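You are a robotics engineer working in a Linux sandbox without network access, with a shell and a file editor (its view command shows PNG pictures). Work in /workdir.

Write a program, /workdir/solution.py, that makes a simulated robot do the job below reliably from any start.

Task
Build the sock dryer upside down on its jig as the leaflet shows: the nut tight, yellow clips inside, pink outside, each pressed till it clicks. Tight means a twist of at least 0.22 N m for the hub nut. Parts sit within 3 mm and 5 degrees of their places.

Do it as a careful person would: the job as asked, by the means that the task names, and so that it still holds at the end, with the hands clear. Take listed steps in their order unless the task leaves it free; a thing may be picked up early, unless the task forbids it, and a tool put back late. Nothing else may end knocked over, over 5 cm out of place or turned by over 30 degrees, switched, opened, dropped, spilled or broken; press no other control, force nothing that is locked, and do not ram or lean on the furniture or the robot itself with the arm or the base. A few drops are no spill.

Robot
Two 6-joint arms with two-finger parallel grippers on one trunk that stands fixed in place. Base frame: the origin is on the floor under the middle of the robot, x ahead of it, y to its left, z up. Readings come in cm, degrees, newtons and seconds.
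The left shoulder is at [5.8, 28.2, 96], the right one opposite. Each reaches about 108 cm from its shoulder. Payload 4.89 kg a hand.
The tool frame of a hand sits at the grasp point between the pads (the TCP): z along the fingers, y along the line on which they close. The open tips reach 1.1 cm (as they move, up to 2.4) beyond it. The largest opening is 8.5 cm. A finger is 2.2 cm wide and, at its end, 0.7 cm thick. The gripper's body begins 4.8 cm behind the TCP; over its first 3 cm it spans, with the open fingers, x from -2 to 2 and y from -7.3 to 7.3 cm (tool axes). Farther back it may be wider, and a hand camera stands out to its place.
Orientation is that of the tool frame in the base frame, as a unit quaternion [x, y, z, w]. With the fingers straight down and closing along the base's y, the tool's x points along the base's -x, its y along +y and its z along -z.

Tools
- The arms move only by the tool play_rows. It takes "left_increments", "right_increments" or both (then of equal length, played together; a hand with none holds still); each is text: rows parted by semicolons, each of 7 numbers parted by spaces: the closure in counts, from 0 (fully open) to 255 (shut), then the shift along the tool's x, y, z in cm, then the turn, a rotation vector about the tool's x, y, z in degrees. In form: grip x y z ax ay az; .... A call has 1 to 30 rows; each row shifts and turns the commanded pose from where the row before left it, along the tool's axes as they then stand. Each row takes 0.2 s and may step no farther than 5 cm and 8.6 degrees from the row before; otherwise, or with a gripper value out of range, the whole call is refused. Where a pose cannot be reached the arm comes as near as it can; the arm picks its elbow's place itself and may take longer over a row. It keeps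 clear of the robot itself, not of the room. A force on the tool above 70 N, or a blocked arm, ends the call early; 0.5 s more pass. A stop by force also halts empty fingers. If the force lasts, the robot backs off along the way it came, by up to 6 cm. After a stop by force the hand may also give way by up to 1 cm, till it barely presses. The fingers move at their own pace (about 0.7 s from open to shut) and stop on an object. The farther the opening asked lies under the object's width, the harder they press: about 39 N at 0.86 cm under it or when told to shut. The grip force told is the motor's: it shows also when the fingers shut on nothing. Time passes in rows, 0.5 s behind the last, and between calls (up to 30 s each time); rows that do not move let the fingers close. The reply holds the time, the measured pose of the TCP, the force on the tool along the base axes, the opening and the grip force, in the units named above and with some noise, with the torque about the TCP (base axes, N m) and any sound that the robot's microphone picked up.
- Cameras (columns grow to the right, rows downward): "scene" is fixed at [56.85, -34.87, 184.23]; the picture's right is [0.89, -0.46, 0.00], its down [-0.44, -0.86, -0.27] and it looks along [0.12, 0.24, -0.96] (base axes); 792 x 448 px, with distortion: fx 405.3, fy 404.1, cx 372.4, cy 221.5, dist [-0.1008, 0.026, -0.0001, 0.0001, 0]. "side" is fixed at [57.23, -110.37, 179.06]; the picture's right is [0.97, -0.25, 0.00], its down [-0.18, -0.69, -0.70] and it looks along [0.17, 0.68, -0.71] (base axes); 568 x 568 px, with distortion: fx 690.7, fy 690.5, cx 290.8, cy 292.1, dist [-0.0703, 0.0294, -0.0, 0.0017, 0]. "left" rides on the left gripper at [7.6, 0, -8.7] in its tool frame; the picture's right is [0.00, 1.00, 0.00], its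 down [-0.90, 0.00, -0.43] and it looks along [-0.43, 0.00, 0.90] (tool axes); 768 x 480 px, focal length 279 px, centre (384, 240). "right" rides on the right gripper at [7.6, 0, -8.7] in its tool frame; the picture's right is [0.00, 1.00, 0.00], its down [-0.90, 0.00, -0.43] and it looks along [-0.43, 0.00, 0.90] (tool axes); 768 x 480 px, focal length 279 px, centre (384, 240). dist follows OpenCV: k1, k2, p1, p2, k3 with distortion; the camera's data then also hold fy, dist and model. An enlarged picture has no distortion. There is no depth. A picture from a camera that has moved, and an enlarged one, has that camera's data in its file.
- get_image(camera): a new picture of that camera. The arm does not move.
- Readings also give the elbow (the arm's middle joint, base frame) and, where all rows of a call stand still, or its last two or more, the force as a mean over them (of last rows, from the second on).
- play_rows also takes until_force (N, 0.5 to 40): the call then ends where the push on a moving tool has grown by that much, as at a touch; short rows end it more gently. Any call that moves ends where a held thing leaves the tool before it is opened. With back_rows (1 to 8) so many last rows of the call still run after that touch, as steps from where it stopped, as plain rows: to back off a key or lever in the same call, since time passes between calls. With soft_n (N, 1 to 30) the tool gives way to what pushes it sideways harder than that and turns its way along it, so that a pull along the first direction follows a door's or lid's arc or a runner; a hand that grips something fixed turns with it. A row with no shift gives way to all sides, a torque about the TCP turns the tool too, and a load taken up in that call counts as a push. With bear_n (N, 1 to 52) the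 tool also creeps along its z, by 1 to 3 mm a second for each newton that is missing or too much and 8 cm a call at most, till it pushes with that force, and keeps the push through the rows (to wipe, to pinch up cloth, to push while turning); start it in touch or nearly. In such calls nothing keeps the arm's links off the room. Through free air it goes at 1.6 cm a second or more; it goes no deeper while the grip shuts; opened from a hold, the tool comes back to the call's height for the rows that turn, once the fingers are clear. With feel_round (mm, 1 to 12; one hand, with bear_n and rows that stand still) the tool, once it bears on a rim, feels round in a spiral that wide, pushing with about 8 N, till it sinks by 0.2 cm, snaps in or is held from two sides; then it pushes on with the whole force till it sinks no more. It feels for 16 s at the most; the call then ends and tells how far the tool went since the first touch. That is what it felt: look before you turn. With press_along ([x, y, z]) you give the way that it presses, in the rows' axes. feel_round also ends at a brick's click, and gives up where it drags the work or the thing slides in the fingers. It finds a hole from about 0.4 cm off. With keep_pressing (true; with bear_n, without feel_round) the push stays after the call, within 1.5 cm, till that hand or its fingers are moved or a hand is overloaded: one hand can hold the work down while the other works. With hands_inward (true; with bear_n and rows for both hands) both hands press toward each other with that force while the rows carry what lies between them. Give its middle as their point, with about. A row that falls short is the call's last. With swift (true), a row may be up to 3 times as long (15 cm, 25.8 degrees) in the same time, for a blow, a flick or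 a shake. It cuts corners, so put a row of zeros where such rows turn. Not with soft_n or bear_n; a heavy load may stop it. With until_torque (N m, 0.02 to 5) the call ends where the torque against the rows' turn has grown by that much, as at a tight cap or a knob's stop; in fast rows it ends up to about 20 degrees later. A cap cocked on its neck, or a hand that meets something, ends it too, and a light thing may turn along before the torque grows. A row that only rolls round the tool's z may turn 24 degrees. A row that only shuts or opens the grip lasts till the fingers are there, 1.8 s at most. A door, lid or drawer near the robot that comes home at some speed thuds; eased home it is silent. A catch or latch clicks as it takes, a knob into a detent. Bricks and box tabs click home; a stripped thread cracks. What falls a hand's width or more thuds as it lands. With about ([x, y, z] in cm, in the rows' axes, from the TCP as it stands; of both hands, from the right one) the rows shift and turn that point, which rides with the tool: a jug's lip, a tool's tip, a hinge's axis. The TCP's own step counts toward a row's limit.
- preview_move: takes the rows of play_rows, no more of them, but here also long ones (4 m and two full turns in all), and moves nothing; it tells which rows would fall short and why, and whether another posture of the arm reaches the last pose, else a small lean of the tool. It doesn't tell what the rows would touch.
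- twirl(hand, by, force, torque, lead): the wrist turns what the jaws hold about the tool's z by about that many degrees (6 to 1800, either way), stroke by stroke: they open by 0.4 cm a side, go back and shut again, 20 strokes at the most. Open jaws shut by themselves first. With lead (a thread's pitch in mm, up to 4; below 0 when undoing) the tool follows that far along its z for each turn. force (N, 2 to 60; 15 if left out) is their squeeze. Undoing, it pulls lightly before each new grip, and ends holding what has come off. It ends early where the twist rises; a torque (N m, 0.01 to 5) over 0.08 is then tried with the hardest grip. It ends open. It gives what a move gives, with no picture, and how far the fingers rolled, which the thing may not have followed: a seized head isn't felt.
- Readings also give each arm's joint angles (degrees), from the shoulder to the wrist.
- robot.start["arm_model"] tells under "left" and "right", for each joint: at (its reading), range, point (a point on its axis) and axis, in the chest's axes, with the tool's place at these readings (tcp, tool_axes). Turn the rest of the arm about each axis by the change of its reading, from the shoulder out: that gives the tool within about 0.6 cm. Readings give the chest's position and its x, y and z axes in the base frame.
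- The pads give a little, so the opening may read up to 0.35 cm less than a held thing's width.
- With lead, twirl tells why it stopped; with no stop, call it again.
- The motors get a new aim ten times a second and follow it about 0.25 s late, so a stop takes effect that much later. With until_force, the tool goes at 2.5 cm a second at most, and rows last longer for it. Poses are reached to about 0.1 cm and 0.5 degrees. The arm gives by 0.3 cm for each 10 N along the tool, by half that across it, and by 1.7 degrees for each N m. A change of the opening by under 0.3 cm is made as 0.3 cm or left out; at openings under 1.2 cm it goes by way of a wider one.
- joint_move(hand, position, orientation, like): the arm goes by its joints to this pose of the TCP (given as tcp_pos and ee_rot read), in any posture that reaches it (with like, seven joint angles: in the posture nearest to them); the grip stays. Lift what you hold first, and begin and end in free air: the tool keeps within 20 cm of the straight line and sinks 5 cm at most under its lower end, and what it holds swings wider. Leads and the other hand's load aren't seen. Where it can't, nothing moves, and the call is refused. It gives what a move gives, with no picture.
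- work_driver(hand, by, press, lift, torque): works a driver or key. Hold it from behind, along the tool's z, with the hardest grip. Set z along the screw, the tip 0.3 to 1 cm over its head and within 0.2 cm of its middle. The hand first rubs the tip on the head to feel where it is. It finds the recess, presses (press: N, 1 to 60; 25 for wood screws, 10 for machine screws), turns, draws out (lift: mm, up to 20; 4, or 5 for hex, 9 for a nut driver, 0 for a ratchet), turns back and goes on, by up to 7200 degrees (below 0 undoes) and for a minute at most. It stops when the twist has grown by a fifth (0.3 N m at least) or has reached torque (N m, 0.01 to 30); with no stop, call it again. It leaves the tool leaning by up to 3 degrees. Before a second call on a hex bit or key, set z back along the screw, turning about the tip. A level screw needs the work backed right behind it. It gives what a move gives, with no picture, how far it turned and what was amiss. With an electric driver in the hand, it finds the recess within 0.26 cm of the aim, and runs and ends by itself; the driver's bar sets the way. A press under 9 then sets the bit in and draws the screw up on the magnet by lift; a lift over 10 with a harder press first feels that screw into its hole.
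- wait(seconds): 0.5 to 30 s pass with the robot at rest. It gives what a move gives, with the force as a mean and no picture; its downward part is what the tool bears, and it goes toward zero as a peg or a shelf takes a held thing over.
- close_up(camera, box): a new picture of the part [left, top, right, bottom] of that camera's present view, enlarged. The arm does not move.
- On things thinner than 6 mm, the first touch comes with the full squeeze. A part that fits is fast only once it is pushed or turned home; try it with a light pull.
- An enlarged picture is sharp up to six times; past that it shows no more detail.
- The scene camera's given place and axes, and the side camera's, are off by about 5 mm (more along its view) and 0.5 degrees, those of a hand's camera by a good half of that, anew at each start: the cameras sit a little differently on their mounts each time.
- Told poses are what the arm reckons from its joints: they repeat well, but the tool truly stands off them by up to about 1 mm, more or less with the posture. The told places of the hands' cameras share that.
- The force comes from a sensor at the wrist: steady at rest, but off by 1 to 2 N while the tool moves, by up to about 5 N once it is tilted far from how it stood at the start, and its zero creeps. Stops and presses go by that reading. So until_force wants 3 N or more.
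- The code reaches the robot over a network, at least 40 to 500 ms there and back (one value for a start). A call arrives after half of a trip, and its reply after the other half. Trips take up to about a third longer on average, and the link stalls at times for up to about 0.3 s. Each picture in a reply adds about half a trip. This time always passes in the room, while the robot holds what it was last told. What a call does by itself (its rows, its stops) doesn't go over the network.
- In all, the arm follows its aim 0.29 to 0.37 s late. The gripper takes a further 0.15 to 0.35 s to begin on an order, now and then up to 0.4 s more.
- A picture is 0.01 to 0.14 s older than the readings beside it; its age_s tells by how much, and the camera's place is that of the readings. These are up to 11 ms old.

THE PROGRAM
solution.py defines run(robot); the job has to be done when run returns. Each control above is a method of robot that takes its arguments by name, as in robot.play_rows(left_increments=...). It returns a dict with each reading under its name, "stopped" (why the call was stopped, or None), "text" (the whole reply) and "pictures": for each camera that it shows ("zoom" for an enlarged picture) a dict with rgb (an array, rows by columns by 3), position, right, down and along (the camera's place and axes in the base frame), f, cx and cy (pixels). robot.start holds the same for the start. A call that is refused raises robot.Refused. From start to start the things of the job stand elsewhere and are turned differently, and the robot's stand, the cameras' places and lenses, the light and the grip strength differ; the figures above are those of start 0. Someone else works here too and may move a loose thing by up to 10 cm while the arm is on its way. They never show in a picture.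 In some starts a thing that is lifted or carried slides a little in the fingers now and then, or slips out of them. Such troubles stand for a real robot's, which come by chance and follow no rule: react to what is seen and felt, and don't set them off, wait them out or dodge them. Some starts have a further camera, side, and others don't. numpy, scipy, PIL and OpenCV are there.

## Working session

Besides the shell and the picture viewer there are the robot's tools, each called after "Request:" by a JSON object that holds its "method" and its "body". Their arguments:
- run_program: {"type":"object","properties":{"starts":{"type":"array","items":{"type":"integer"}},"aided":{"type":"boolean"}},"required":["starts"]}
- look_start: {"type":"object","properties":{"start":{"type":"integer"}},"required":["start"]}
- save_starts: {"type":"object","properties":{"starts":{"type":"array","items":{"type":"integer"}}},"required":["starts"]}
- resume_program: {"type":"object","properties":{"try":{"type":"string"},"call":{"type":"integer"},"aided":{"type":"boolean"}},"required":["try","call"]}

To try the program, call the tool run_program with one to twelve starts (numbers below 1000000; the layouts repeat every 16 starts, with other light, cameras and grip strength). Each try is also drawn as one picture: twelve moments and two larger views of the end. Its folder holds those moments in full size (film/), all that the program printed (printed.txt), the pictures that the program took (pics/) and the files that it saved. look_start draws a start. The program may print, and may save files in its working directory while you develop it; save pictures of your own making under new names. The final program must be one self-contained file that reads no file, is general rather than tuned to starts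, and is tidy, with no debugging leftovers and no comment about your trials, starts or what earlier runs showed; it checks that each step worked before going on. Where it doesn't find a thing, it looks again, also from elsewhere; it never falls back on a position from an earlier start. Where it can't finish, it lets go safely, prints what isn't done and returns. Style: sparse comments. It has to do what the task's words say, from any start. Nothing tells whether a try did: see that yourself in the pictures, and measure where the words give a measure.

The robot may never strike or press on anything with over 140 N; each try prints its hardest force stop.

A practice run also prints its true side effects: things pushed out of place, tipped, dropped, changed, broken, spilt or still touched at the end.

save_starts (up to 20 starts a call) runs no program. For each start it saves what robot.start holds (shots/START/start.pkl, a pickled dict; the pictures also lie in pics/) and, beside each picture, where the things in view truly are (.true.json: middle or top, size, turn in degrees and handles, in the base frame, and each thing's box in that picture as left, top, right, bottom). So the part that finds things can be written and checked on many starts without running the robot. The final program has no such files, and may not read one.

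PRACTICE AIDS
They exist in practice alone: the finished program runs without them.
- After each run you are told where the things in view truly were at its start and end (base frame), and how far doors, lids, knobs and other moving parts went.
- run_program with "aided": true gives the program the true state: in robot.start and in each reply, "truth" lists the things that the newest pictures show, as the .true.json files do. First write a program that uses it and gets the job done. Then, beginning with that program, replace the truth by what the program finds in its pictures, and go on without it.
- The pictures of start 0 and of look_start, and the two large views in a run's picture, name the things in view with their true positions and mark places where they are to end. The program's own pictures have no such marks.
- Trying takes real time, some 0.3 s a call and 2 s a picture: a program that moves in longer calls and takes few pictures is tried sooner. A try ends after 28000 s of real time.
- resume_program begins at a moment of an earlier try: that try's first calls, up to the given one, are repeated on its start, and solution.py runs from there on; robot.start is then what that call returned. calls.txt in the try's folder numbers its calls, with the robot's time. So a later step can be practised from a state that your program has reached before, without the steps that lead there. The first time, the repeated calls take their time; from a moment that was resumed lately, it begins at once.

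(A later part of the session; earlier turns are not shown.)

View /workdir/runs/002_start0/pics/001_zoom.png

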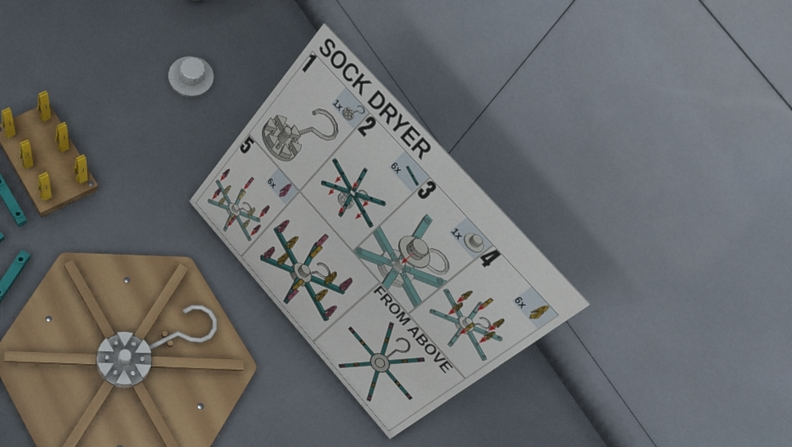

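View /workdir/runs/002_start0/pics/002_zoom.png

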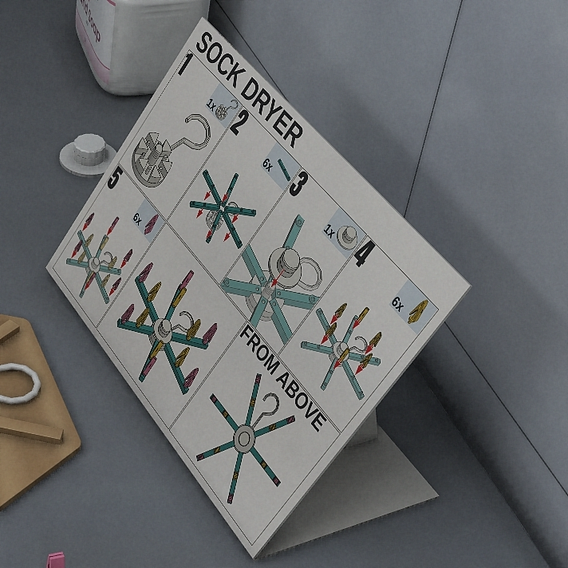

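View /workdir/runs/002_start0/pics/003_zoom.png

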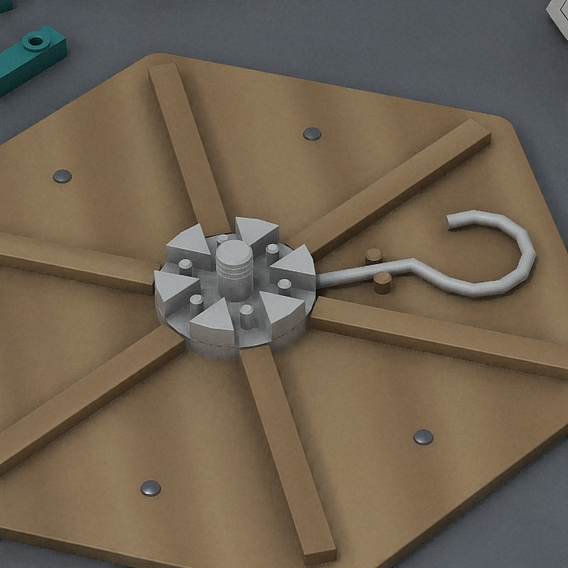

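View /workdir/runs/002_start0/pics/005_zoom.png

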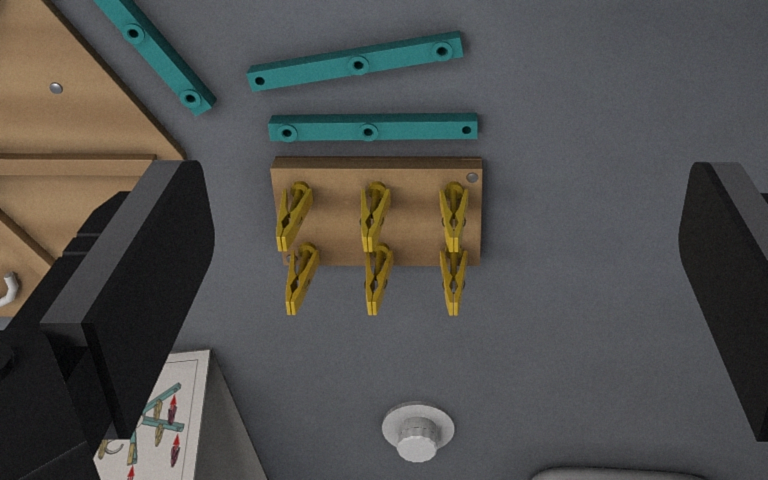

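View /workdir/runs/002_start0/pics/006_zoom.png

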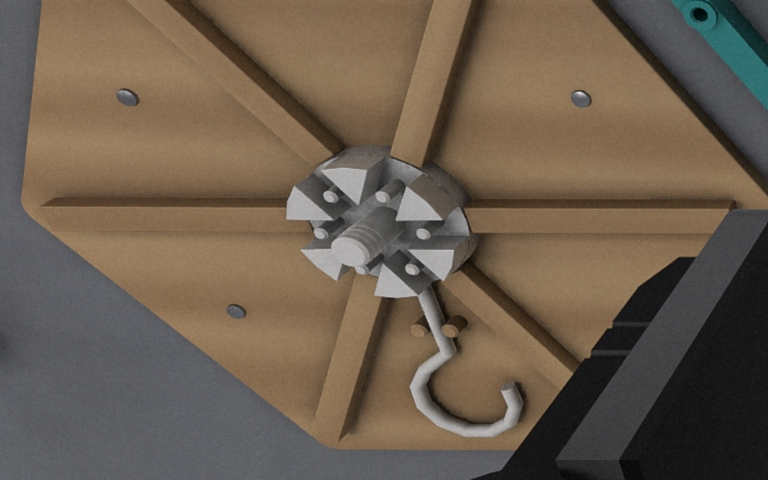

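View /workdir/runs/002_start0/film.png

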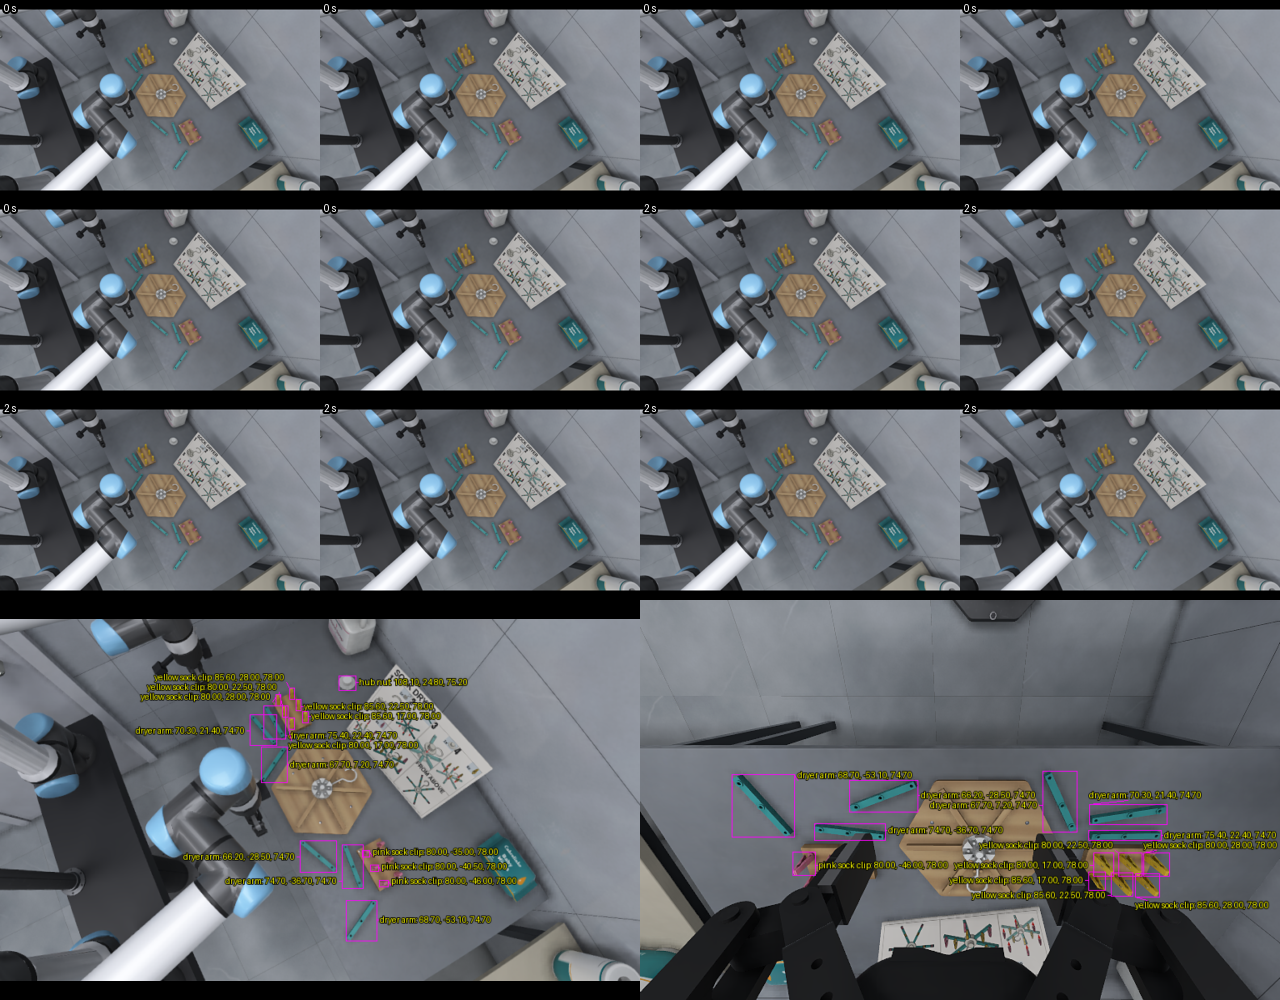

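```bash
cd /workdir; cat > mont.py <<'E'
import sys,cv2,numpy as np
def mont(files,out,cols=2,scale=1.0,label=True):
    ims=[cv2.imread(f) if isinstance(f,str) else f for f in files]
    ims=[cv2.resize(i,None,fx=scale,fy=scale,interpolation=cv2.INTER_AREA if scale<1 else cv2.INTER_CUBIC) for i in ims]
    h=max(i.shape[0] for i in ims); w=max(i.shape[1] for i in ims)
    rows=(len(ims)+cols-1)//cols
    M=np.zeros((rows*h,cols*w,3),np.uint8)
    for k,i in enumerate(ims):
        r,c=divmod(k,cols); M[r*h:r*h+i.shape[0],c*w:c*w+i.shape[1]]=i
        if label: cv2.putText(M,files[k][-32:] if isinstance(files[k],str) else str(k),(c*w+3,r*h+14),0,0.45,(0,255,255),1)
    cv2.imwrite(out,M)
if __name__=='__main__':
    mont(sys.argv[4:],sys.argv[1],int(sys.argv[2]),float(sys.argv[3]))
E
mkdir -p v
python mont.py v/a.png 2 1 shots/{0,1,2,3,4,5,6,7}/pics/000_scene.png;python mont.py v/b.png 2 1 shots/{8,9,10,11,12,13,14,15}/pics/000_scene.png
python - <<'E'
import pickle,json
for s in range(16):
    d=pickle.load(open(f'shots/{s}/start.pkl','rb'))
    print(s,d['left_tcp_pos'],d['left_ee_rot'],d['right_tcp_pos'],d['right_ee_rot'],d['chest position'],{k:(v['rgb'].shape,v['position'],v['f']) for k,v in d['pictures'].items()})
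    T={}
    for c in d['pictures']:
        for t in json.load(open(f'shots/{s}/pics/000_{c}.true.json'))['things']:
            T[(t['name'],tuple(t['centre']))]=t
    for k in sorted(T): print('   ',k,T[k]['size'],T[k]['yaw'],T[k]['tilt']) if ('clip' not in k[0] or s<3) else None
E
```

```text
0 [57.75, 27.88, 105.96] [0.0, 1.0, 0.0, -0.001] [54.4, -13.32, 107.86] [0.0, 1.0, 0.0, 0.0] [-0.01, -0.01, 95.99] {'scene': ((448, 792, 3), array([ 56.85, -34.87, 184.23]), 405.3), 'right': ((480, 768, 3), array([ 46.9 , -13.3 , 116.42]), 279.3), 'left': ((480, 768, 3), array([ 50.04,  27.84, 114.7 ]), 279.3), 'side': ((568, 568, 3), array([  57.23, -110.37,  179.06]), 690.7)}
    ('dryer arm', (66.2, -28.5, 74.7)) [14.5, 1.4, 1.4] -68.0 0
    ('dryer arm', (67.7, 7.2, 74.7)) [14.5, 1.4, 1.4] 31.0 0
    ('dryer arm', (68.7, -53.1, 74.7)) [14.5, 1.4, 1.4] -155.0 0
    ('dryer arm', (70.3, 21.4, 74.7)) [14.5, 1.4, 1.4] 101.0 0
    ('dryer arm', (74.7, -36.7, 74.7)) [14.5, 1.4, 1.4] -98.0 0
    ('dryer arm', (75.4, 22.4, 74.7)) [14.5, 1.4, 1.4] -89.0 0
    ('hub nut', (108.1, 24.8, 75.2)) [6.6, 6.6, 2.4] 168.0 0
    ('pink sock clip', (80.0, -46.0, 78.0)) [2.0, 1.3, 6.8] -90.0 0
    ('pink sock clip', (80.0, -40.5, 78.0)) [2.0, 1.3, 6.8] -90.0 0
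    ('pink sock clip', (80.0, -35.0, 78.0)) [2.0, 1.3, 6.8] -90.0 0
    ('yellow sock clip', (80.0, 17.0, 78.0)) [2.0, 1.3, 6.8] -90.0 0
    ('yellow sock clip', (80.0, 22.5, 78.0)) [2.0, 1.3, 6.8] -90.0 0
    ('yellow sock clip', (80.0, 28.0, 78.0)) [2.0, 1.3, 6.8] -90.0 0
    ('yellow sock clip', (85.6, 17.0, 78.0)) [2.0, 1.3, 6.8] -90.0 0
    ('yellow sock clip', (85.6, 22.5, 78.0)) [2.0, 1.3, 6.8] -90.0 0
    ('yellow sock clip', (85.6, 28.0, 78.0)) [2.0, 1.3, 6.8] -90.0 0
1 [53.9, 40.4, 98.76] [0.0, 1.0, 0.0, -0.001] [55.26, -9.44, 101.56] [0.0, 1.0, 0.0, 0.0] [-0.01, 0.01, 95.98] {'scene': ((448, 792, 3), array([ 33.42,  30.77, 217.68]), 583.4), 'right': ((480, 768, 3), array([ 47.6 ,  -9.36, 110.12]), 279.3), 'left': ((480, 768, 3), array([ 46.27,  40.37, 107.48]), 279.3), 'side': ((568, 568, 3), array([ 53.48, -76.38, 149.42]), 571.5)}
    ('dryer arm', (70.6, 19.6, 74.7)) [14.5, 1.4, 1.4] 38.0 0
    ('dryer arm', (73.7, -22.8, 74.7)) [14.5, 1.4, 1.4] -44.0 0
    ('dryer arm', (89.0, -43.5, 74.7)) [14.5, 1.4, 1.4] 171.0 0
    ('dryer arm', (100.8, -11.3, 74.7)) [14.5, 1.4, 1.4] -111.0 0
    ('dryer arm', (101.2, 44.1, 74.7)) [14.5, 1.4, 1.4] 94.0 0
    ('dryer arm', (101.9, 33.9, 74.7)) [14.5, 1.4, 1.4] -180.0 0
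    ('hub nut', (99.0, 22.1, 75.2)) [6.6, 6.6, 2.4] 127.0 0
    ('pink sock clip', (85.0, -36.0, 78.0)) [2.0, 1.3, 6.8] -90.0 0
    ('pink sock clip', (85.0, -30.5, 78.0)) [2.0, 1.3, 6.8] -90.0 0
    ('pink sock clip', (85.0, -25.0, 78.0)) [2.0, 1.3, 6.8] -90.0 0
    ('yellow sock clip', (85.0, 27.0, 78.0)) [2.0, 1.3, 6.8] -90.0 0
    ('yellow sock clip', (85.0, 32.5, 78.0)) [2.0, 1.3, 6.8] -90.0 0
    ('yellow sock clip', (85.0, 38.0, 78.0)) [2.0, 1.3, 6.8] -90.0 0
    ('yellow sock clip', (90.6, 27.0, 78.0)) [2.0, 1.3, 6.8] -90.0 0
    ('yellow sock clip', (90.6, 32.5, 78.0)) [2.0, 1.3, 6.8] -90.0 0
    ('yellow sock clip', (90.6, 38.0, 78.0)) [2.0, 1.3, 6.8] -90.0 0
2 [56.13, 30.87, 109.05] [0.0, 1.0, 0.0, 0.0] [56.83, -23.39, 104.64] [0.0, 1.0, 0.0, 0.001] [0.01, 0.01, 96.0] {'scene': ((448, 792, 3), array([5.590e+01, 1.000e-01, 1.885e+02]), 436.1), 'right': ((480, 768, 3), array([ 49.12, -23.48, 113.19]), 279.3), 'left': ((480, 768, 3), array([ 48.56,  30.9 , 117.77]), 279.3), 'side': ((568, 568, 3), array([ 46.95, -85.39, 153.9 ]), 500.7)}
    ('dryer arm', (63.8, -36.7, 74.7)) [14.5, 1.4, 1.4] -61.0 0
    ('dryer arm', (65.2, 3.1, 74.7)) [14.5, 1.4, 1.4] -3.0 0
    ('dryer arm', (65.5, 10.4, 74.7)) [14.5, 1.4, 1.4] -27.0 0
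    ('dryer arm', (67.0, -57.1, 74.7)) [14.5, 1.4, 1.4] -65.0 0
    ('dryer arm', (76.0, 30.4, 74.7)) [14.5, 1.4, 1.4] -90.0 0
    ('dryer arm', (84.3, -58.8, 74.7)) [14.5, 1.4, 1.4] -177.0 0
    ('hub nut', (96.3, -30.9, 75.2)) [6.6, 6.6, 2.4] -97.0 0
    ('pink sock clip', (80.0, -51.0, 78.0)) [2.0, 1.3, 6.8] -90.0 0
    ('pink sock clip', (80.0, -45.5, 78.0)) [2.0, 1.3, 6.8] -90.0 0
    ('pink sock clip', (80.0, -40.0, 78.0)) [2.0, 1.3, 6.8] -90.0 0
    ('yellow sock clip', (80.0, 12.0, 78.0)) [2.0, 1.3, 6.8] -90.0 0
    ('yellow sock clip', (80.0, 17.5, 78.0)) [2.0, 1.3, 6.8] -90.0 0
    ('yellow sock clip', (80.0, 23.0, 78.0)) [2.0, 1.3, 6.8] -90.0 0
    ('yellow sock clip', (85.6, 12.0, 78.0)) [2.0, 1.3, 6.8] -90.0 0
    ('yellow sock clip', (85.6, 17.5, 78.0)) [2.0, 1.3, 6.8] -90.0 0
    ('yellow sock clip', (85.6, 23.0, 78.0)) [2.0, 1.3, 6.8] -90.0 0
3 [54.67, 35.88, 102.47] [0.0, 1.0, 0.0, 0.0] [57.54, -15.38, 108.97] [0.0, 1.0, 0.0, 0.0] [-0.0, -0.0, 95.99] {'scene': ((448, 792, 3), array([ 60.72,   3.76, 187.16]), 476.9), 'right': ((480, 768, 3), array([ 49.9 , -15.27, 117.51]), 279.3), 'left': ((480, 768, 3), array([ 47.04,  35.8 , 111.19]), 279.3), 'side': ((568, 568, 3), array([  21.44, -104.15,  158.14]), 620.9)}
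    ('dryer arm', (64.1, 0.4, 74.7)) [14.5, 1.4, 1.4] -92.0 0
    ('dryer arm', (72.6, -28.1, 74.7)) [14.5, 1.4, 1.4] 107.0 0
    ('dryer arm', (72.7, 20.7, 74.7)) [14.5, 1.4, 1.4] -128.0 0
    ('dryer arm', (73.7, -44.2, 74.7)) [14.5, 1.4, 1.4] 160.0 0
    ('dryer arm', (102.4, 28.5, 74.7)) [14.5, 1.4, 1.4] 80.0 0
    ('dryer arm', (105.7, -39.1, 74.7)) [14.5, 1.4, 1.4] -27.0 0
    ('hub nut', (101.1, 13.7, 75.2)) [6.6, 6.6, 2.4] 108.0 0
4 [53.28, 40.04, 108.98] [0.0, 1.0, 0.0, 0.0] [57.31, -16.36, 107.53] [0.0, 1.0, 0.0, 0.0] [-0.02, -0.01, 95.99] {'scene': ((448, 792, 3), array([ 56.42,  -1.  , 186.73]), 571.7), 'right': ((480, 768, 3), array([ 49.59, -16.36, 116.13]), 279.3), 'left': ((480, 768, 3), array([ 45.69,  40.04, 117.68]), 279.3), 'side': ((568, 568, 3), array([ 67.59, -76.81, 152.17]), 473.6)}
    ('dryer arm', (64.2, -24.6, 74.7)) [14.5, 1.4, 1.4] -71.0 0
    ('dryer arm', (68.5, -42.5, 74.7)) [14.5, 1.4, 1.4] 95.0 0
    ('dryer arm', (70.2, 23.4, 74.7)) [14.5, 1.4, 1.4] 69.0 0
    ('dryer arm', (73.3, 39.7, 74.7)) [14.5, 1.4, 1.4] 74.0 0
    ('dryer arm', (83.5, -17.9, 74.7)) [14.5, 1.4, 1.4] -159.0 0
    ('dryer arm', (93.5, 43.3, 74.7)) [14.5, 1.4, 1.4] -8.0 0
    ('hub nut', (106.8, 34.5, 75.2)) [6.6, 6.6, 2.4] -164.0 0
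5 [55.97, 32.2, 99.42] [0.0, 1.0, -0.001, 0.0] [63.98, -23.81, 100.9] [-0.001, 1.0, 0.0, 0.0] [-0.01, 0.0, 95.98] {'scene': ((448, 792, 3), array([ 58.5 , -30.91, 185.21]), 396.1), 'right': ((480, 768, 3), array([ 56.46, -23.83, 109.46]), 279.3), 'left': ((480, 768, 3), array([ 48.32,  32.24, 108.15]), 279.3), 'side': ((568, 568, 3), array([ 58.93,  56.66, 166.47]), 547.7)}
    ('dryer arm', (68.6, -27.3, 74.7)) [14.5, 1.4, 1.4] -95.0 0
    ('dryer arm', (71.7, 7.8, 74.7)) [14.5, 1.4, 1.4] 54.0 0
    ('dryer arm', (74.8, 38.3, 74.7)) [14.5, 1.4, 1.4] -49.0 0
    ('dryer arm', (74.9, -53.0, 74.7)) [14.5, 1.4, 1.4] 175.0 0
    ('dryer arm', (77.2, 23.6, 74.7)) [14.5, 1.4, 1.4] -59.0 0
    ('dryer arm', (111.1, -32.5, 74.7)) [14.5, 1.4, 1.4] -1.0 0
    ('hub nut', (96.7, 10.2, 75.2)) [6.6, 6.6, 2.4] -98.0 0
6 [51.36, 40.42, 107.62] [0.0, 1.0, 0.0, 0.0] [55.34, -8.93, 106.31] [0.001, 1.0, 0.0, 0.0] [-0.01, 0.0, 95.99] {'scene': ((448, 792, 3), array([ 57.48,  14.19, 183.67]), 498.6), 'right': ((480, 768, 3), array([ 47.77,  -8.85, 114.88]), 279.3), 'left': ((480, 768, 3), array([ 43.71,  40.34, 116.34]), 279.3), 'side': ((568, 568, 3), array([ 51.1 , -57.49, 162.26]), 503.8)}
    ('dryer arm', (60.2, -1.6, 74.7)) [14.5, 1.4, 1.4] 95.0 0
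    ('dryer arm', (64.3, -32.5, 74.7)) [14.5, 1.4, 1.4] -109.0 0
    ('dryer arm', (64.7, 33.1, 74.7)) [14.5, 1.4, 1.4] 66.0 0
    ('dryer arm', (72.2, 31.3, 74.7)) [14.5, 1.4, 1.4] 80.0 0
    ('dryer arm', (73.3, -25.7, 74.7)) [14.5, 1.4, 1.4] 80.0 0
    ('dryer arm', (101.5, 32.4, 74.7)) [14.5, 1.4, 1.4] 69.0 0
    ('hub nut', (95.0, 17.7, 75.2)) [6.6, 6.6, 2.4] -129.0 0
7 [52.66, 28.08, 108.91] [0.002, 1.0, 0.001, 0.0] [54.11, -14.69, 107.33] [0.0, 1.0, 0.0, 0.0] [-0.0, -0.0, 95.99] {'scene': ((448, 792, 3), array([ 50.54, -12.12, 179.75]), 505.4), 'right': ((480, 768, 3), array([ 46.56, -14.76, 115.91]), 279.3), 'left': ((480, 768, 3), array([ 44.99,  28.14, 117.64]), 279.3), 'side': ((568, 568, 3), array([ 51.17, -63.15, 148.14]), 548.4)}
    ('dryer arm', (59.9, 33.2, 74.7)) [14.5, 1.4, 1.4] -90.0 0
    ('dryer arm', (65.7, -28.0, 74.7)) [14.5, 1.4, 1.4] -69.0 0
    ('dryer arm', (66.2, 17.1, 74.7)) [14.5, 1.4, 1.4] -150.0 0
    ('dryer arm', (66.4, 31.0, 74.7)) [14.5, 1.4, 1.4] 76.0 0
    ('dryer arm', (73.5, -27.3, 74.7)) [14.5, 1.4, 1.4] 80.0 0
    ('dryer arm', (92.1, -24.2, 74.7)) [14.5, 1.4, 1.4] -100.0 0
    ('hub nut', (82.0, 47.2, 75.2)) [6.6, 6.6, 2.4] -93.0 0
8 [55.36, 32.85, 109.38] [0.001, 1.0, 0.0, 0.0] [43.33, -55.54, 108.67] [0.002, 1.0, 0.0, 0.002] [-0.0, -0.0, 95.99] {'scene': ((448, 792, 3), array([ 57.99, -13.64, 198.12]), 468.9), 'right': ((480, 768, 3), array([ 35.63, -55.61, 117.23]), 279.3), 'left': ((480, 768, 3), array([ 47.73,  32.94, 118.1 ]), 279.3), 'side': ((568, 568, 3), array([  52.99, -115.62,  179.62]), 714.2)}
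    ('dryer arm', (65.9, -18.9, 74.7)) [14.5, 1.4, 1.4] 103.0 0
    ('dryer arm', (67.0, 26.6, 74.7)) [14.5, 1.4, 1.4] 100.0 0
    ('dryer arm', (70.4, 13.6, 74.7)) [14.5, 1.4, 1.4] -155.0 0
    ('dryer arm', (71.3, -32.8, 74.7)) [14.5, 1.4, 1.4] -95.0 0
    ('dryer arm', (76.1, 37.9, 74.7)) [14.5, 1.4, 1.4] 110.0 0
    ('dryer arm', (100.0, -27.0, 74.7)) [14.5, 1.4, 1.4] -114.0 0
    ('hub nut', (109.2, 22.5, 75.2)) [6.6, 6.6, 2.4] 23.0 0
9 [63.31, 35.64, 109.49] [-0.001, 1.0, 0.0, 0.0] [71.59, -29.31, 100.11] [-0.001, 1.0, 0.0, 0.0] [0.01, -0.01, 96.01] {'scene': ((448, 792, 3), array([ 65.14, -38.56, 184.71]), 487.4), 'right': ((480, 768, 3), array([ 63.86, -29.33, 108.66]), 279.3), 'left': ((480, 768, 3), array([ 55.75,  35.65, 118.18]), 279.3), 'side': ((568, 568, 3), array([ 79.18, -88.83, 151.34]), 544.4)}
    ('dryer arm', (72.0, -44.8, 74.7)) [14.5, 1.4, 1.4] 13.0 0
    ('dryer arm', (79.1, 26.8, 74.7)) [14.5, 1.4, 1.4] -92.0 0
    ('dryer arm', (80.4, -33.2, 74.7)) [14.5, 1.4, 1.4] 5.0 0
    ('dryer arm', (85.7, 6.7, 74.7)) [14.5, 1.4, 1.4] 165.0 0
    ('dryer arm', (103.2, -49.0, 74.7)) [14.5, 1.4, 1.4] 69.0 0
    ('dryer arm', (107.2, 17.1, 74.7)) [14.5, 1.4, 1.4] 17.0 0
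    ('hub nut', (95.8, -29.9, 75.2)) [6.6, 6.6, 2.4] -97.0 0
10 [53.68, 30.7, 99.65] [-0.001, 1.0, 0.0, 0.0] [69.14, -29.14, 99.48] [-0.001, 1.0, 0.0, 0.0] [-0.01, -0.01, 96.01] {'scene': ((448, 792, 3), array([ 51.53, -31.91, 189.46]), 583.4), 'right': ((480, 768, 3), array([ 61.53, -29.05, 108.04]), 279.3), 'left': ((480, 768, 3), array([ 46.04,  30.64, 108.37]), 279.3), 'side': ((568, 568, 3), array([115.79, -85.84, 150.19]), 494.0)}
    ('dryer arm', (66.9, 13.0, 74.7)) [14.5, 1.4, 1.4] 83.0 0
    ('dryer arm', (70.6, -24.8, 74.7)) [14.5, 1.4, 1.4] -18.0 0
    ('dryer arm', (70.9, 20.8, 74.7)) [14.5, 1.4, 1.4] 88.0 0
    ('dryer arm', (72.0, -39.4, 74.7)) [14.5, 1.4, 1.4] 96.0 0
    ('dryer arm', (99.6, 11.3, 74.7)) [14.5, 1.4, 1.4] 3.0 0
    ('dryer arm', (102.6, -53.9, 74.7)) [14.5, 1.4, 1.4] 0.0 0
    ('hub nut', (78.3, 22.0, 75.2)) [6.6, 6.6, 2.4] -87.0 0
11 [65.13, 36.92, 99.45] [0.0, 1.0, 0.0, 0.0] [63.83, -13.54, 104.84] [0.0, 1.0, 0.0, 0.0] [0.01, -0.01, 96.0] {'scene': ((448, 792, 3), array([ 52.25,  25.43, 179.62]), 437.9), 'right': ((480, 768, 3), array([ 56.3 , -13.55, 113.41]), 279.3), 'left': ((480, 768, 3), array([ 57.44,  36.92, 108.16]), 279.3), 'side': ((568, 568, 3), array([ 27.26, -81.99, 137.81]), 530.1)}
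    ('dryer arm', (60.3, 3.5, 74.7)) [14.5, 1.4, 1.4] 89.0 0
    ('dryer arm', (63.8, 25.7, 74.7)) [14.5, 1.4, 1.4] -108.0 0
    ('dryer arm', (66.8, -35.7, 74.7)) [14.5, 1.4, 1.4] -175.0 0
    ('dryer arm', (69.6, -50.6, 74.7)) [14.5, 1.4, 1.4] -26.0 0
    ('dryer arm', (72.5, 12.5, 74.7)) [14.5, 1.4, 1.4] -155.0 0
    ('dryer arm', (74.3, -25.2, 74.7)) [14.5, 1.4, 1.4] 9.0 0
    ('hub nut', (72.5, 27.3, 75.2)) [6.6, 6.6, 2.4] 171.0 0
12 [67.64, 40.66, 104.77] [0.0, 1.0, 0.0, 0.0] [55.82, -4.73, 109.34] [0.0, 1.0, 0.001, 0.0] [-0.02, 0.01, 96.0] {'scene': ((448, 792, 3), array([ 50.29,  26.67, 182.62]), 388.9), 'right': ((480, 768, 3), array([ 48.26,  -4.75, 117.94]), 279.3), 'left': ((480, 768, 3), array([ 59.97,  40.65, 113.48]), 279.3), 'side': ((568, 568, 3), array([ 49.23, -68.74, 146.47]), 488.2)}
    ('dryer arm', (67.6, 41.6, 74.7)) [14.5, 1.4, 1.4] 88.0 0
    ('dryer arm', (68.0, 25.3, 74.7)) [14.5, 1.4, 1.4] 151.0 0
    ('dryer arm', (68.5, -22.4, 74.7)) [14.5, 1.4, 1.4] -164.0 0
    ('dryer arm', (96.0, -27.5, 74.7)) [14.5, 1.4, 1.4] 66.0 0
    ('dryer arm', (97.1, 31.4, 74.7)) [14.5, 1.4, 1.4] 76.0 0
    ('dryer arm', (97.2, -7.7, 74.7)) [14.5, 1.4, 1.4] 83.0 0
    ('hub nut', (96.0, 12.1, 75.2)) [6.6, 6.6, 2.4] -172.0 0
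13 [51.54, 35.37, 108.76] [0.002, 1.0, 0.001, 0.001] [63.29, -19.12, 101.85] [-0.001, 1.0, -0.001, 0.0] [0.01, -0.01, 96.0] {'scene': ((448, 792, 3), array([ 52.54, -12.1 , 190.51]), 583.4), 'right': ((480, 768, 3), array([ 55.73, -19.13, 110.44]), 279.3), 'left': ((480, 768, 3), array([ 43.85,  35.38, 117.45]), 279.3), 'side': ((568, 568, 3), array([105.6 , -67.8 , 165.49]), 438.9)}
    ('dryer arm', (58.9, -5.2, 74.7)) [14.5, 1.4, 1.4] 98.0 0
    ('dryer arm', (68.4, 17.0, 74.7)) [14.5, 1.4, 1.4] 173.0 0
    ('dryer arm', (69.6, 27.9, 74.7)) [14.5, 1.4, 1.4] 72.0 0
    ('dryer arm', (73.1, -52.5, 74.7)) [14.5, 1.4, 1.4] -118.0 0
    ('dryer arm', (90.8, 9.5, 74.7)) [14.5, 1.4, 1.4] -19.0 0
    ('dryer arm', (97.9, -31.1, 74.7)) [14.5, 1.4, 1.4] 24.0 0
    ('hub nut', (85.8, 42.1, 75.2)) [6.6, 6.6, 2.4] 159.0 0
14 [52.58, 29.56, 103.18] [0.0, 1.0, 0.0, 0.0] [54.17, -14.42, 107.58] [0.0, 1.0, 0.0, 0.0] [0.01, -0.03, 96.0] {'scene': ((448, 792, 3), array([ 46.79,  -8.15, 194.59]), 517.2), 'right': ((480, 768, 3), array([ 46.62, -14.4 , 116.15]), 279.3), 'left': ((480, 768, 3), array([ 44.91,  29.54, 111.89]), 279.3), 'side': ((568, 568, 3), array([ 10.85, -79.56, 145.59]), 487.3)}
    ('dryer arm', (61.3, 12.8, 74.7)) [14.5, 1.4, 1.4] 75.0 0
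    ('dryer arm', (66.6, -58.4, 74.7)) [14.5, 1.4, 1.4] -72.0 0
    ('dryer arm', (66.8, -36.9, 74.7)) [14.5, 1.4, 1.4] 1.0 0
    ('dryer arm', (72.7, 19.0, 74.7)) [14.5, 1.4, 1.4] -76.0 0
    ('dryer arm', (92.6, -37.5, 74.7)) [14.5, 1.4, 1.4] -65.0 0
    ('dryer arm', (99.0, 36.0, 74.7)) [14.5, 1.4, 1.4] 42.0 0
    ('hub nut', (95.5, 16.3, 75.2)) [6.6, 6.6, 2.4] 1.0 0
15 [58.52, 27.42, 105.23] [0.0, 1.0, 0.0, 0.0] [61.68, -18.23, 107.22] [0.0, 1.0, 0.0, 0.0] [-0.01, -0.0, 96.0] {'scene': ((448, 792, 3), array([ 57.53, -11.78, 187.48]), 542.6), 'right': ((480, 768, 3), array([ 53.94, -18.22, 115.78]), 279.3), 'left': ((480, 768, 3), array([ 50.95,  27.42, 113.93]), 279.3), 'side': ((568, 568, 3), array([ 59.9,  66.1, 161.6]), 542.0)}
    ('dryer arm', (70.2, 8.7, 74.7)) [14.5, 1.4, 1.4] -131.0 0
    ('dryer arm', (70.4, -30.0, 74.7)) [14.5, 1.4, 1.4] -71.0 0
    ('dryer arm', (71.6, -47.0, 74.7)) [14.5, 1.4, 1.4] 21.0 0
    ('dryer arm', (73.7, 35.4, 74.7)) [14.5, 1.4, 1.4] 13.0 0
    ('dryer arm', (77.0, 24.2, 74.7)) [14.5, 1.4, 1.4] -85.0 0
    ('dryer arm', (100.7, -27.2, 74.7)) [14.5, 1.4, 1.4] 89.0 0
    ('hub nut', (84.1, 45.5, 75.2)) [6.6, 6.6, 2.4] -4.0 0
```

View /workdir/v/a.png

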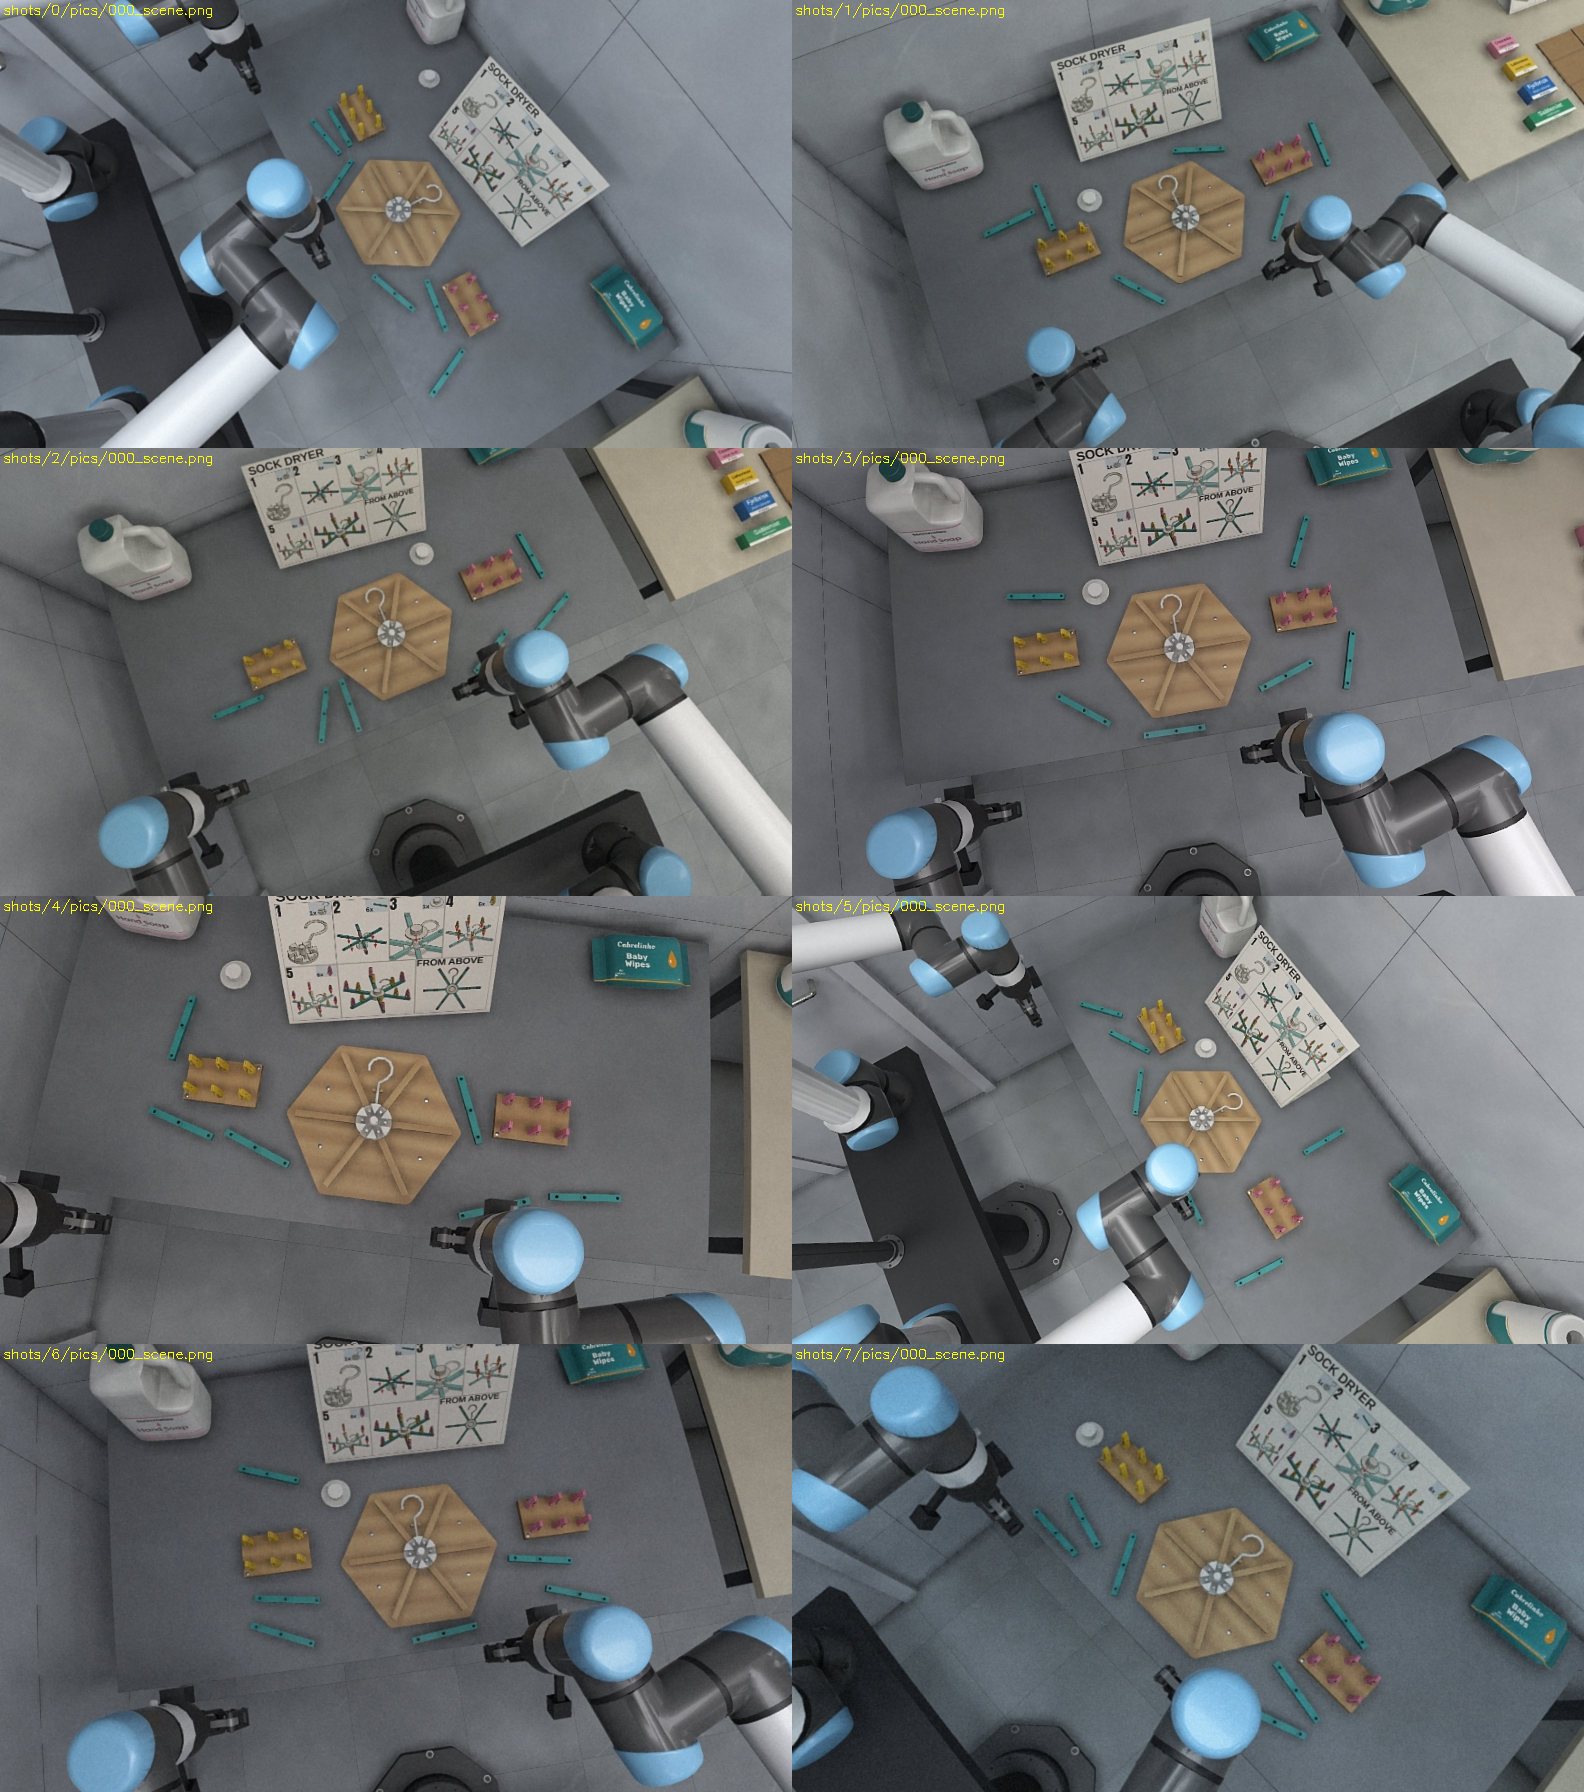

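View /workdir/v/b.png

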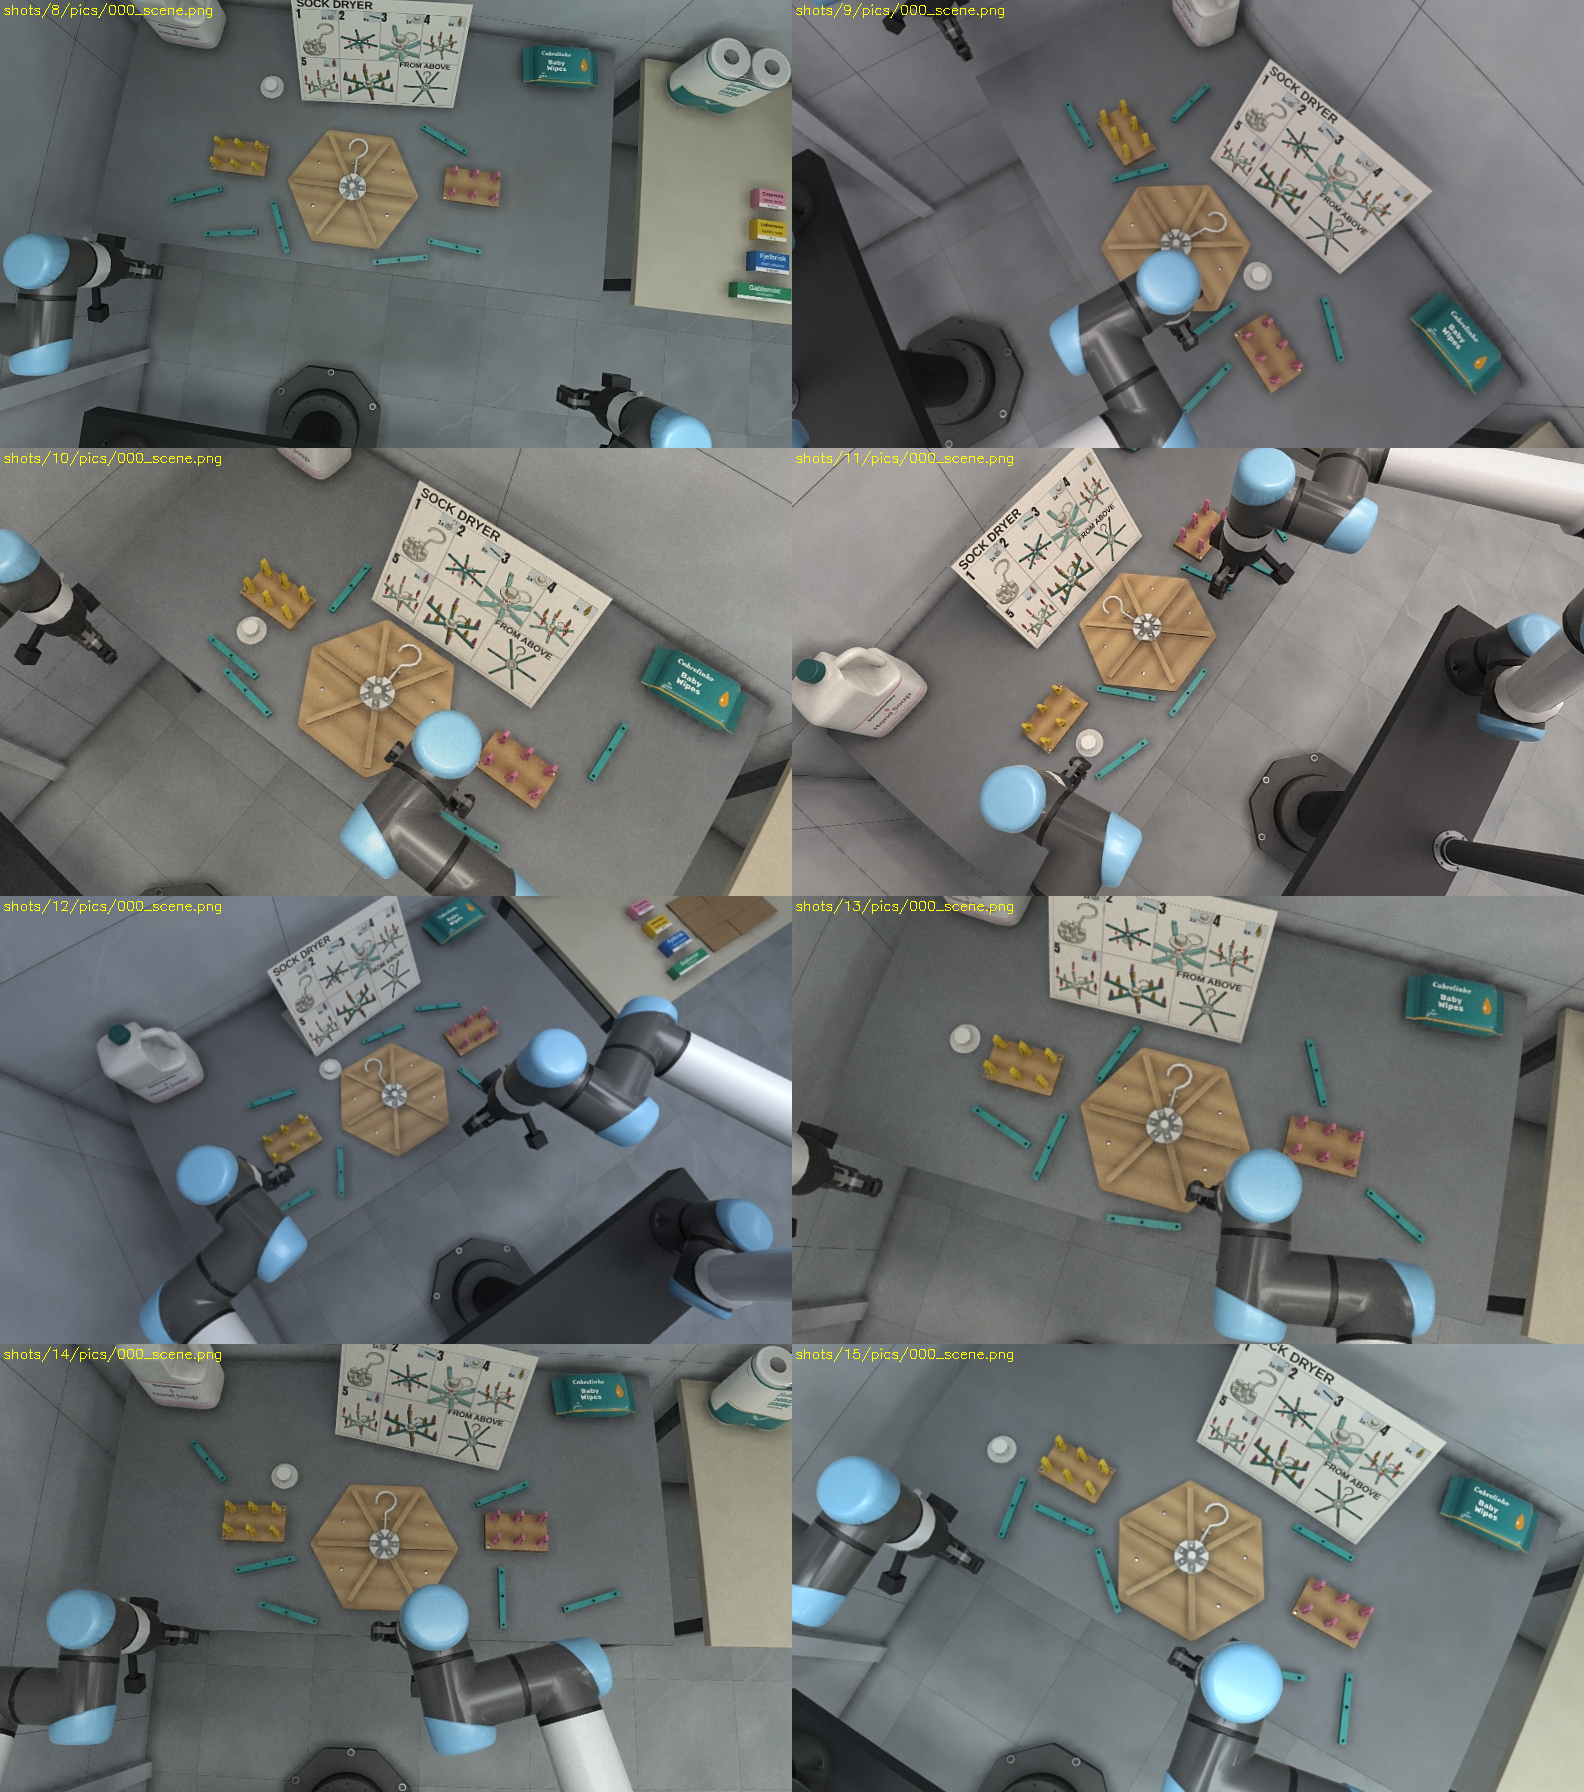

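```bash
cd /workdir; cat > solution.py <<'E'
def run(robot):
    for b in ([275,0,385,62],[375,0,485,62],[280,62,390,128],[330,62,440,128],[400,55,510,122],[330,150,420,250]):
        r=robot.close_up(camera='scene',box=b)
E
```

```text
(no output)
```

Request:
{"method": "run_program", "body": {"starts": [4]}}

```text
start 4: the program ran to its end; ended at 1 s after 6 calls; force stops 0; side effects: none; picture: runs/003_start4/film.png
truly, at the start (base frame, cm): dryer arm middle [70.2, 23.4, 74.7], turned 69.0 degrees; dryer arm middle [64.2, -24.6, 74.7], turned -71.0 degrees; dryer arm middle [93.5, 43.3, 74.7], turned -8.0 degrees; dryer arm middle [83.5, -17.9, 74.7], turned -159.0 degrees; dryer arm middle [73.3, 39.7, 74.7], turned 74.0 degrees; dryer arm middle [68.5, -42.5, 74.7], turned 95.0 degrees; hub nut middle [106.8, 34.5, 75.2], turned -164.0 degrees; yellow sock clip middle [80.0, 38.0, 78.0], turned -90.0 degrees; yellow sock clip middle [80.0, 32.5, 78.0], turned -90.0 degrees; yellow sock clip middle [80.0, 27.0, 78.0], turned -90.0 degrees; yellow sock clip middle [85.6, 38.0, 78.0], turned -90.0 degrees; yellow sock clip middle [85.6, 32.5, 78.0], turned -90.0 degrees; yellow sock clip middle [85.6, 27.0, 78.0], turned -90.0 degrees; pink sock clip middle [80.0, -25.0, 78.0], turned -90.0 degrees; pink sock clip middle [80.0, -30.5, 78.0], turned -90.0 degrees; pink sock clip middle [80.0, -36.0, 78.0], turned -90.0 degrees
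truly, at the end (base frame, cm): dryer arm middle [70.2, 23.4, 74.7], turned 69.0 degrees; dryer arm middle [64.2, -24.6, 74.7], turned -71.0 degrees; dryer arm middle [93.5, 43.3, 74.7], turned -8.0 degrees; dryer arm middle [83.5, -17.9, 74.7], turned -159.0 degrees; dryer arm middle [73.3, 39.7, 74.7], turned 74.0 degrees; dryer arm middle [68.5, -42.5, 74.7], turned 95.0 degrees; hub nut middle [106.8, 34.5, 75.2], turned -164.0 degrees; yellow sock clip middle [80.0, 38.0, 78.0], turned -90.0 degrees; yellow sock clip middle [80.0, 32.5, 78.0], turned -90.0 degrees; yellow sock clip middle [80.0, 27.0, 78.0], turned -90.0 degrees; yellow sock clip middle [85.6, 38.0, 78.0], turned -90.0 degrees; yellow sock clip middle [85.6, 32.5, 78.0], turned -90.0 degrees; yellow sock clip middle [85.6, 27.0, 78.0], turned -90.0 degrees; pink sock clip middle [80.0, -25.0, 78.0], turned -90.0 degrees; pink sock clip middle [80.0, -30.5, 78.0], turned -90.0 degrees; pink sock clip middle [80.0, -36.0, 78.0], turned -90.0 degrees
```

```bash
cd /workdir; python mont.py v/a.png 2 1 runs/003_start4/pics/00{1,2,3,4,5,6}_zoom.png; cat runs/003_start4/pics/001_zoom.json
```

```text
{"position": [56.42, -1.0, 186.73], "right": [0.1256, -0.9921, 0.0], "down": [-0.973, -0.1232, -0.1949], "along": [0.1934, 0.0245, -0.9808], "f": 3933.5, "cx": 693.3, "cy": 1556.6, "age_s": 0.053}
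```

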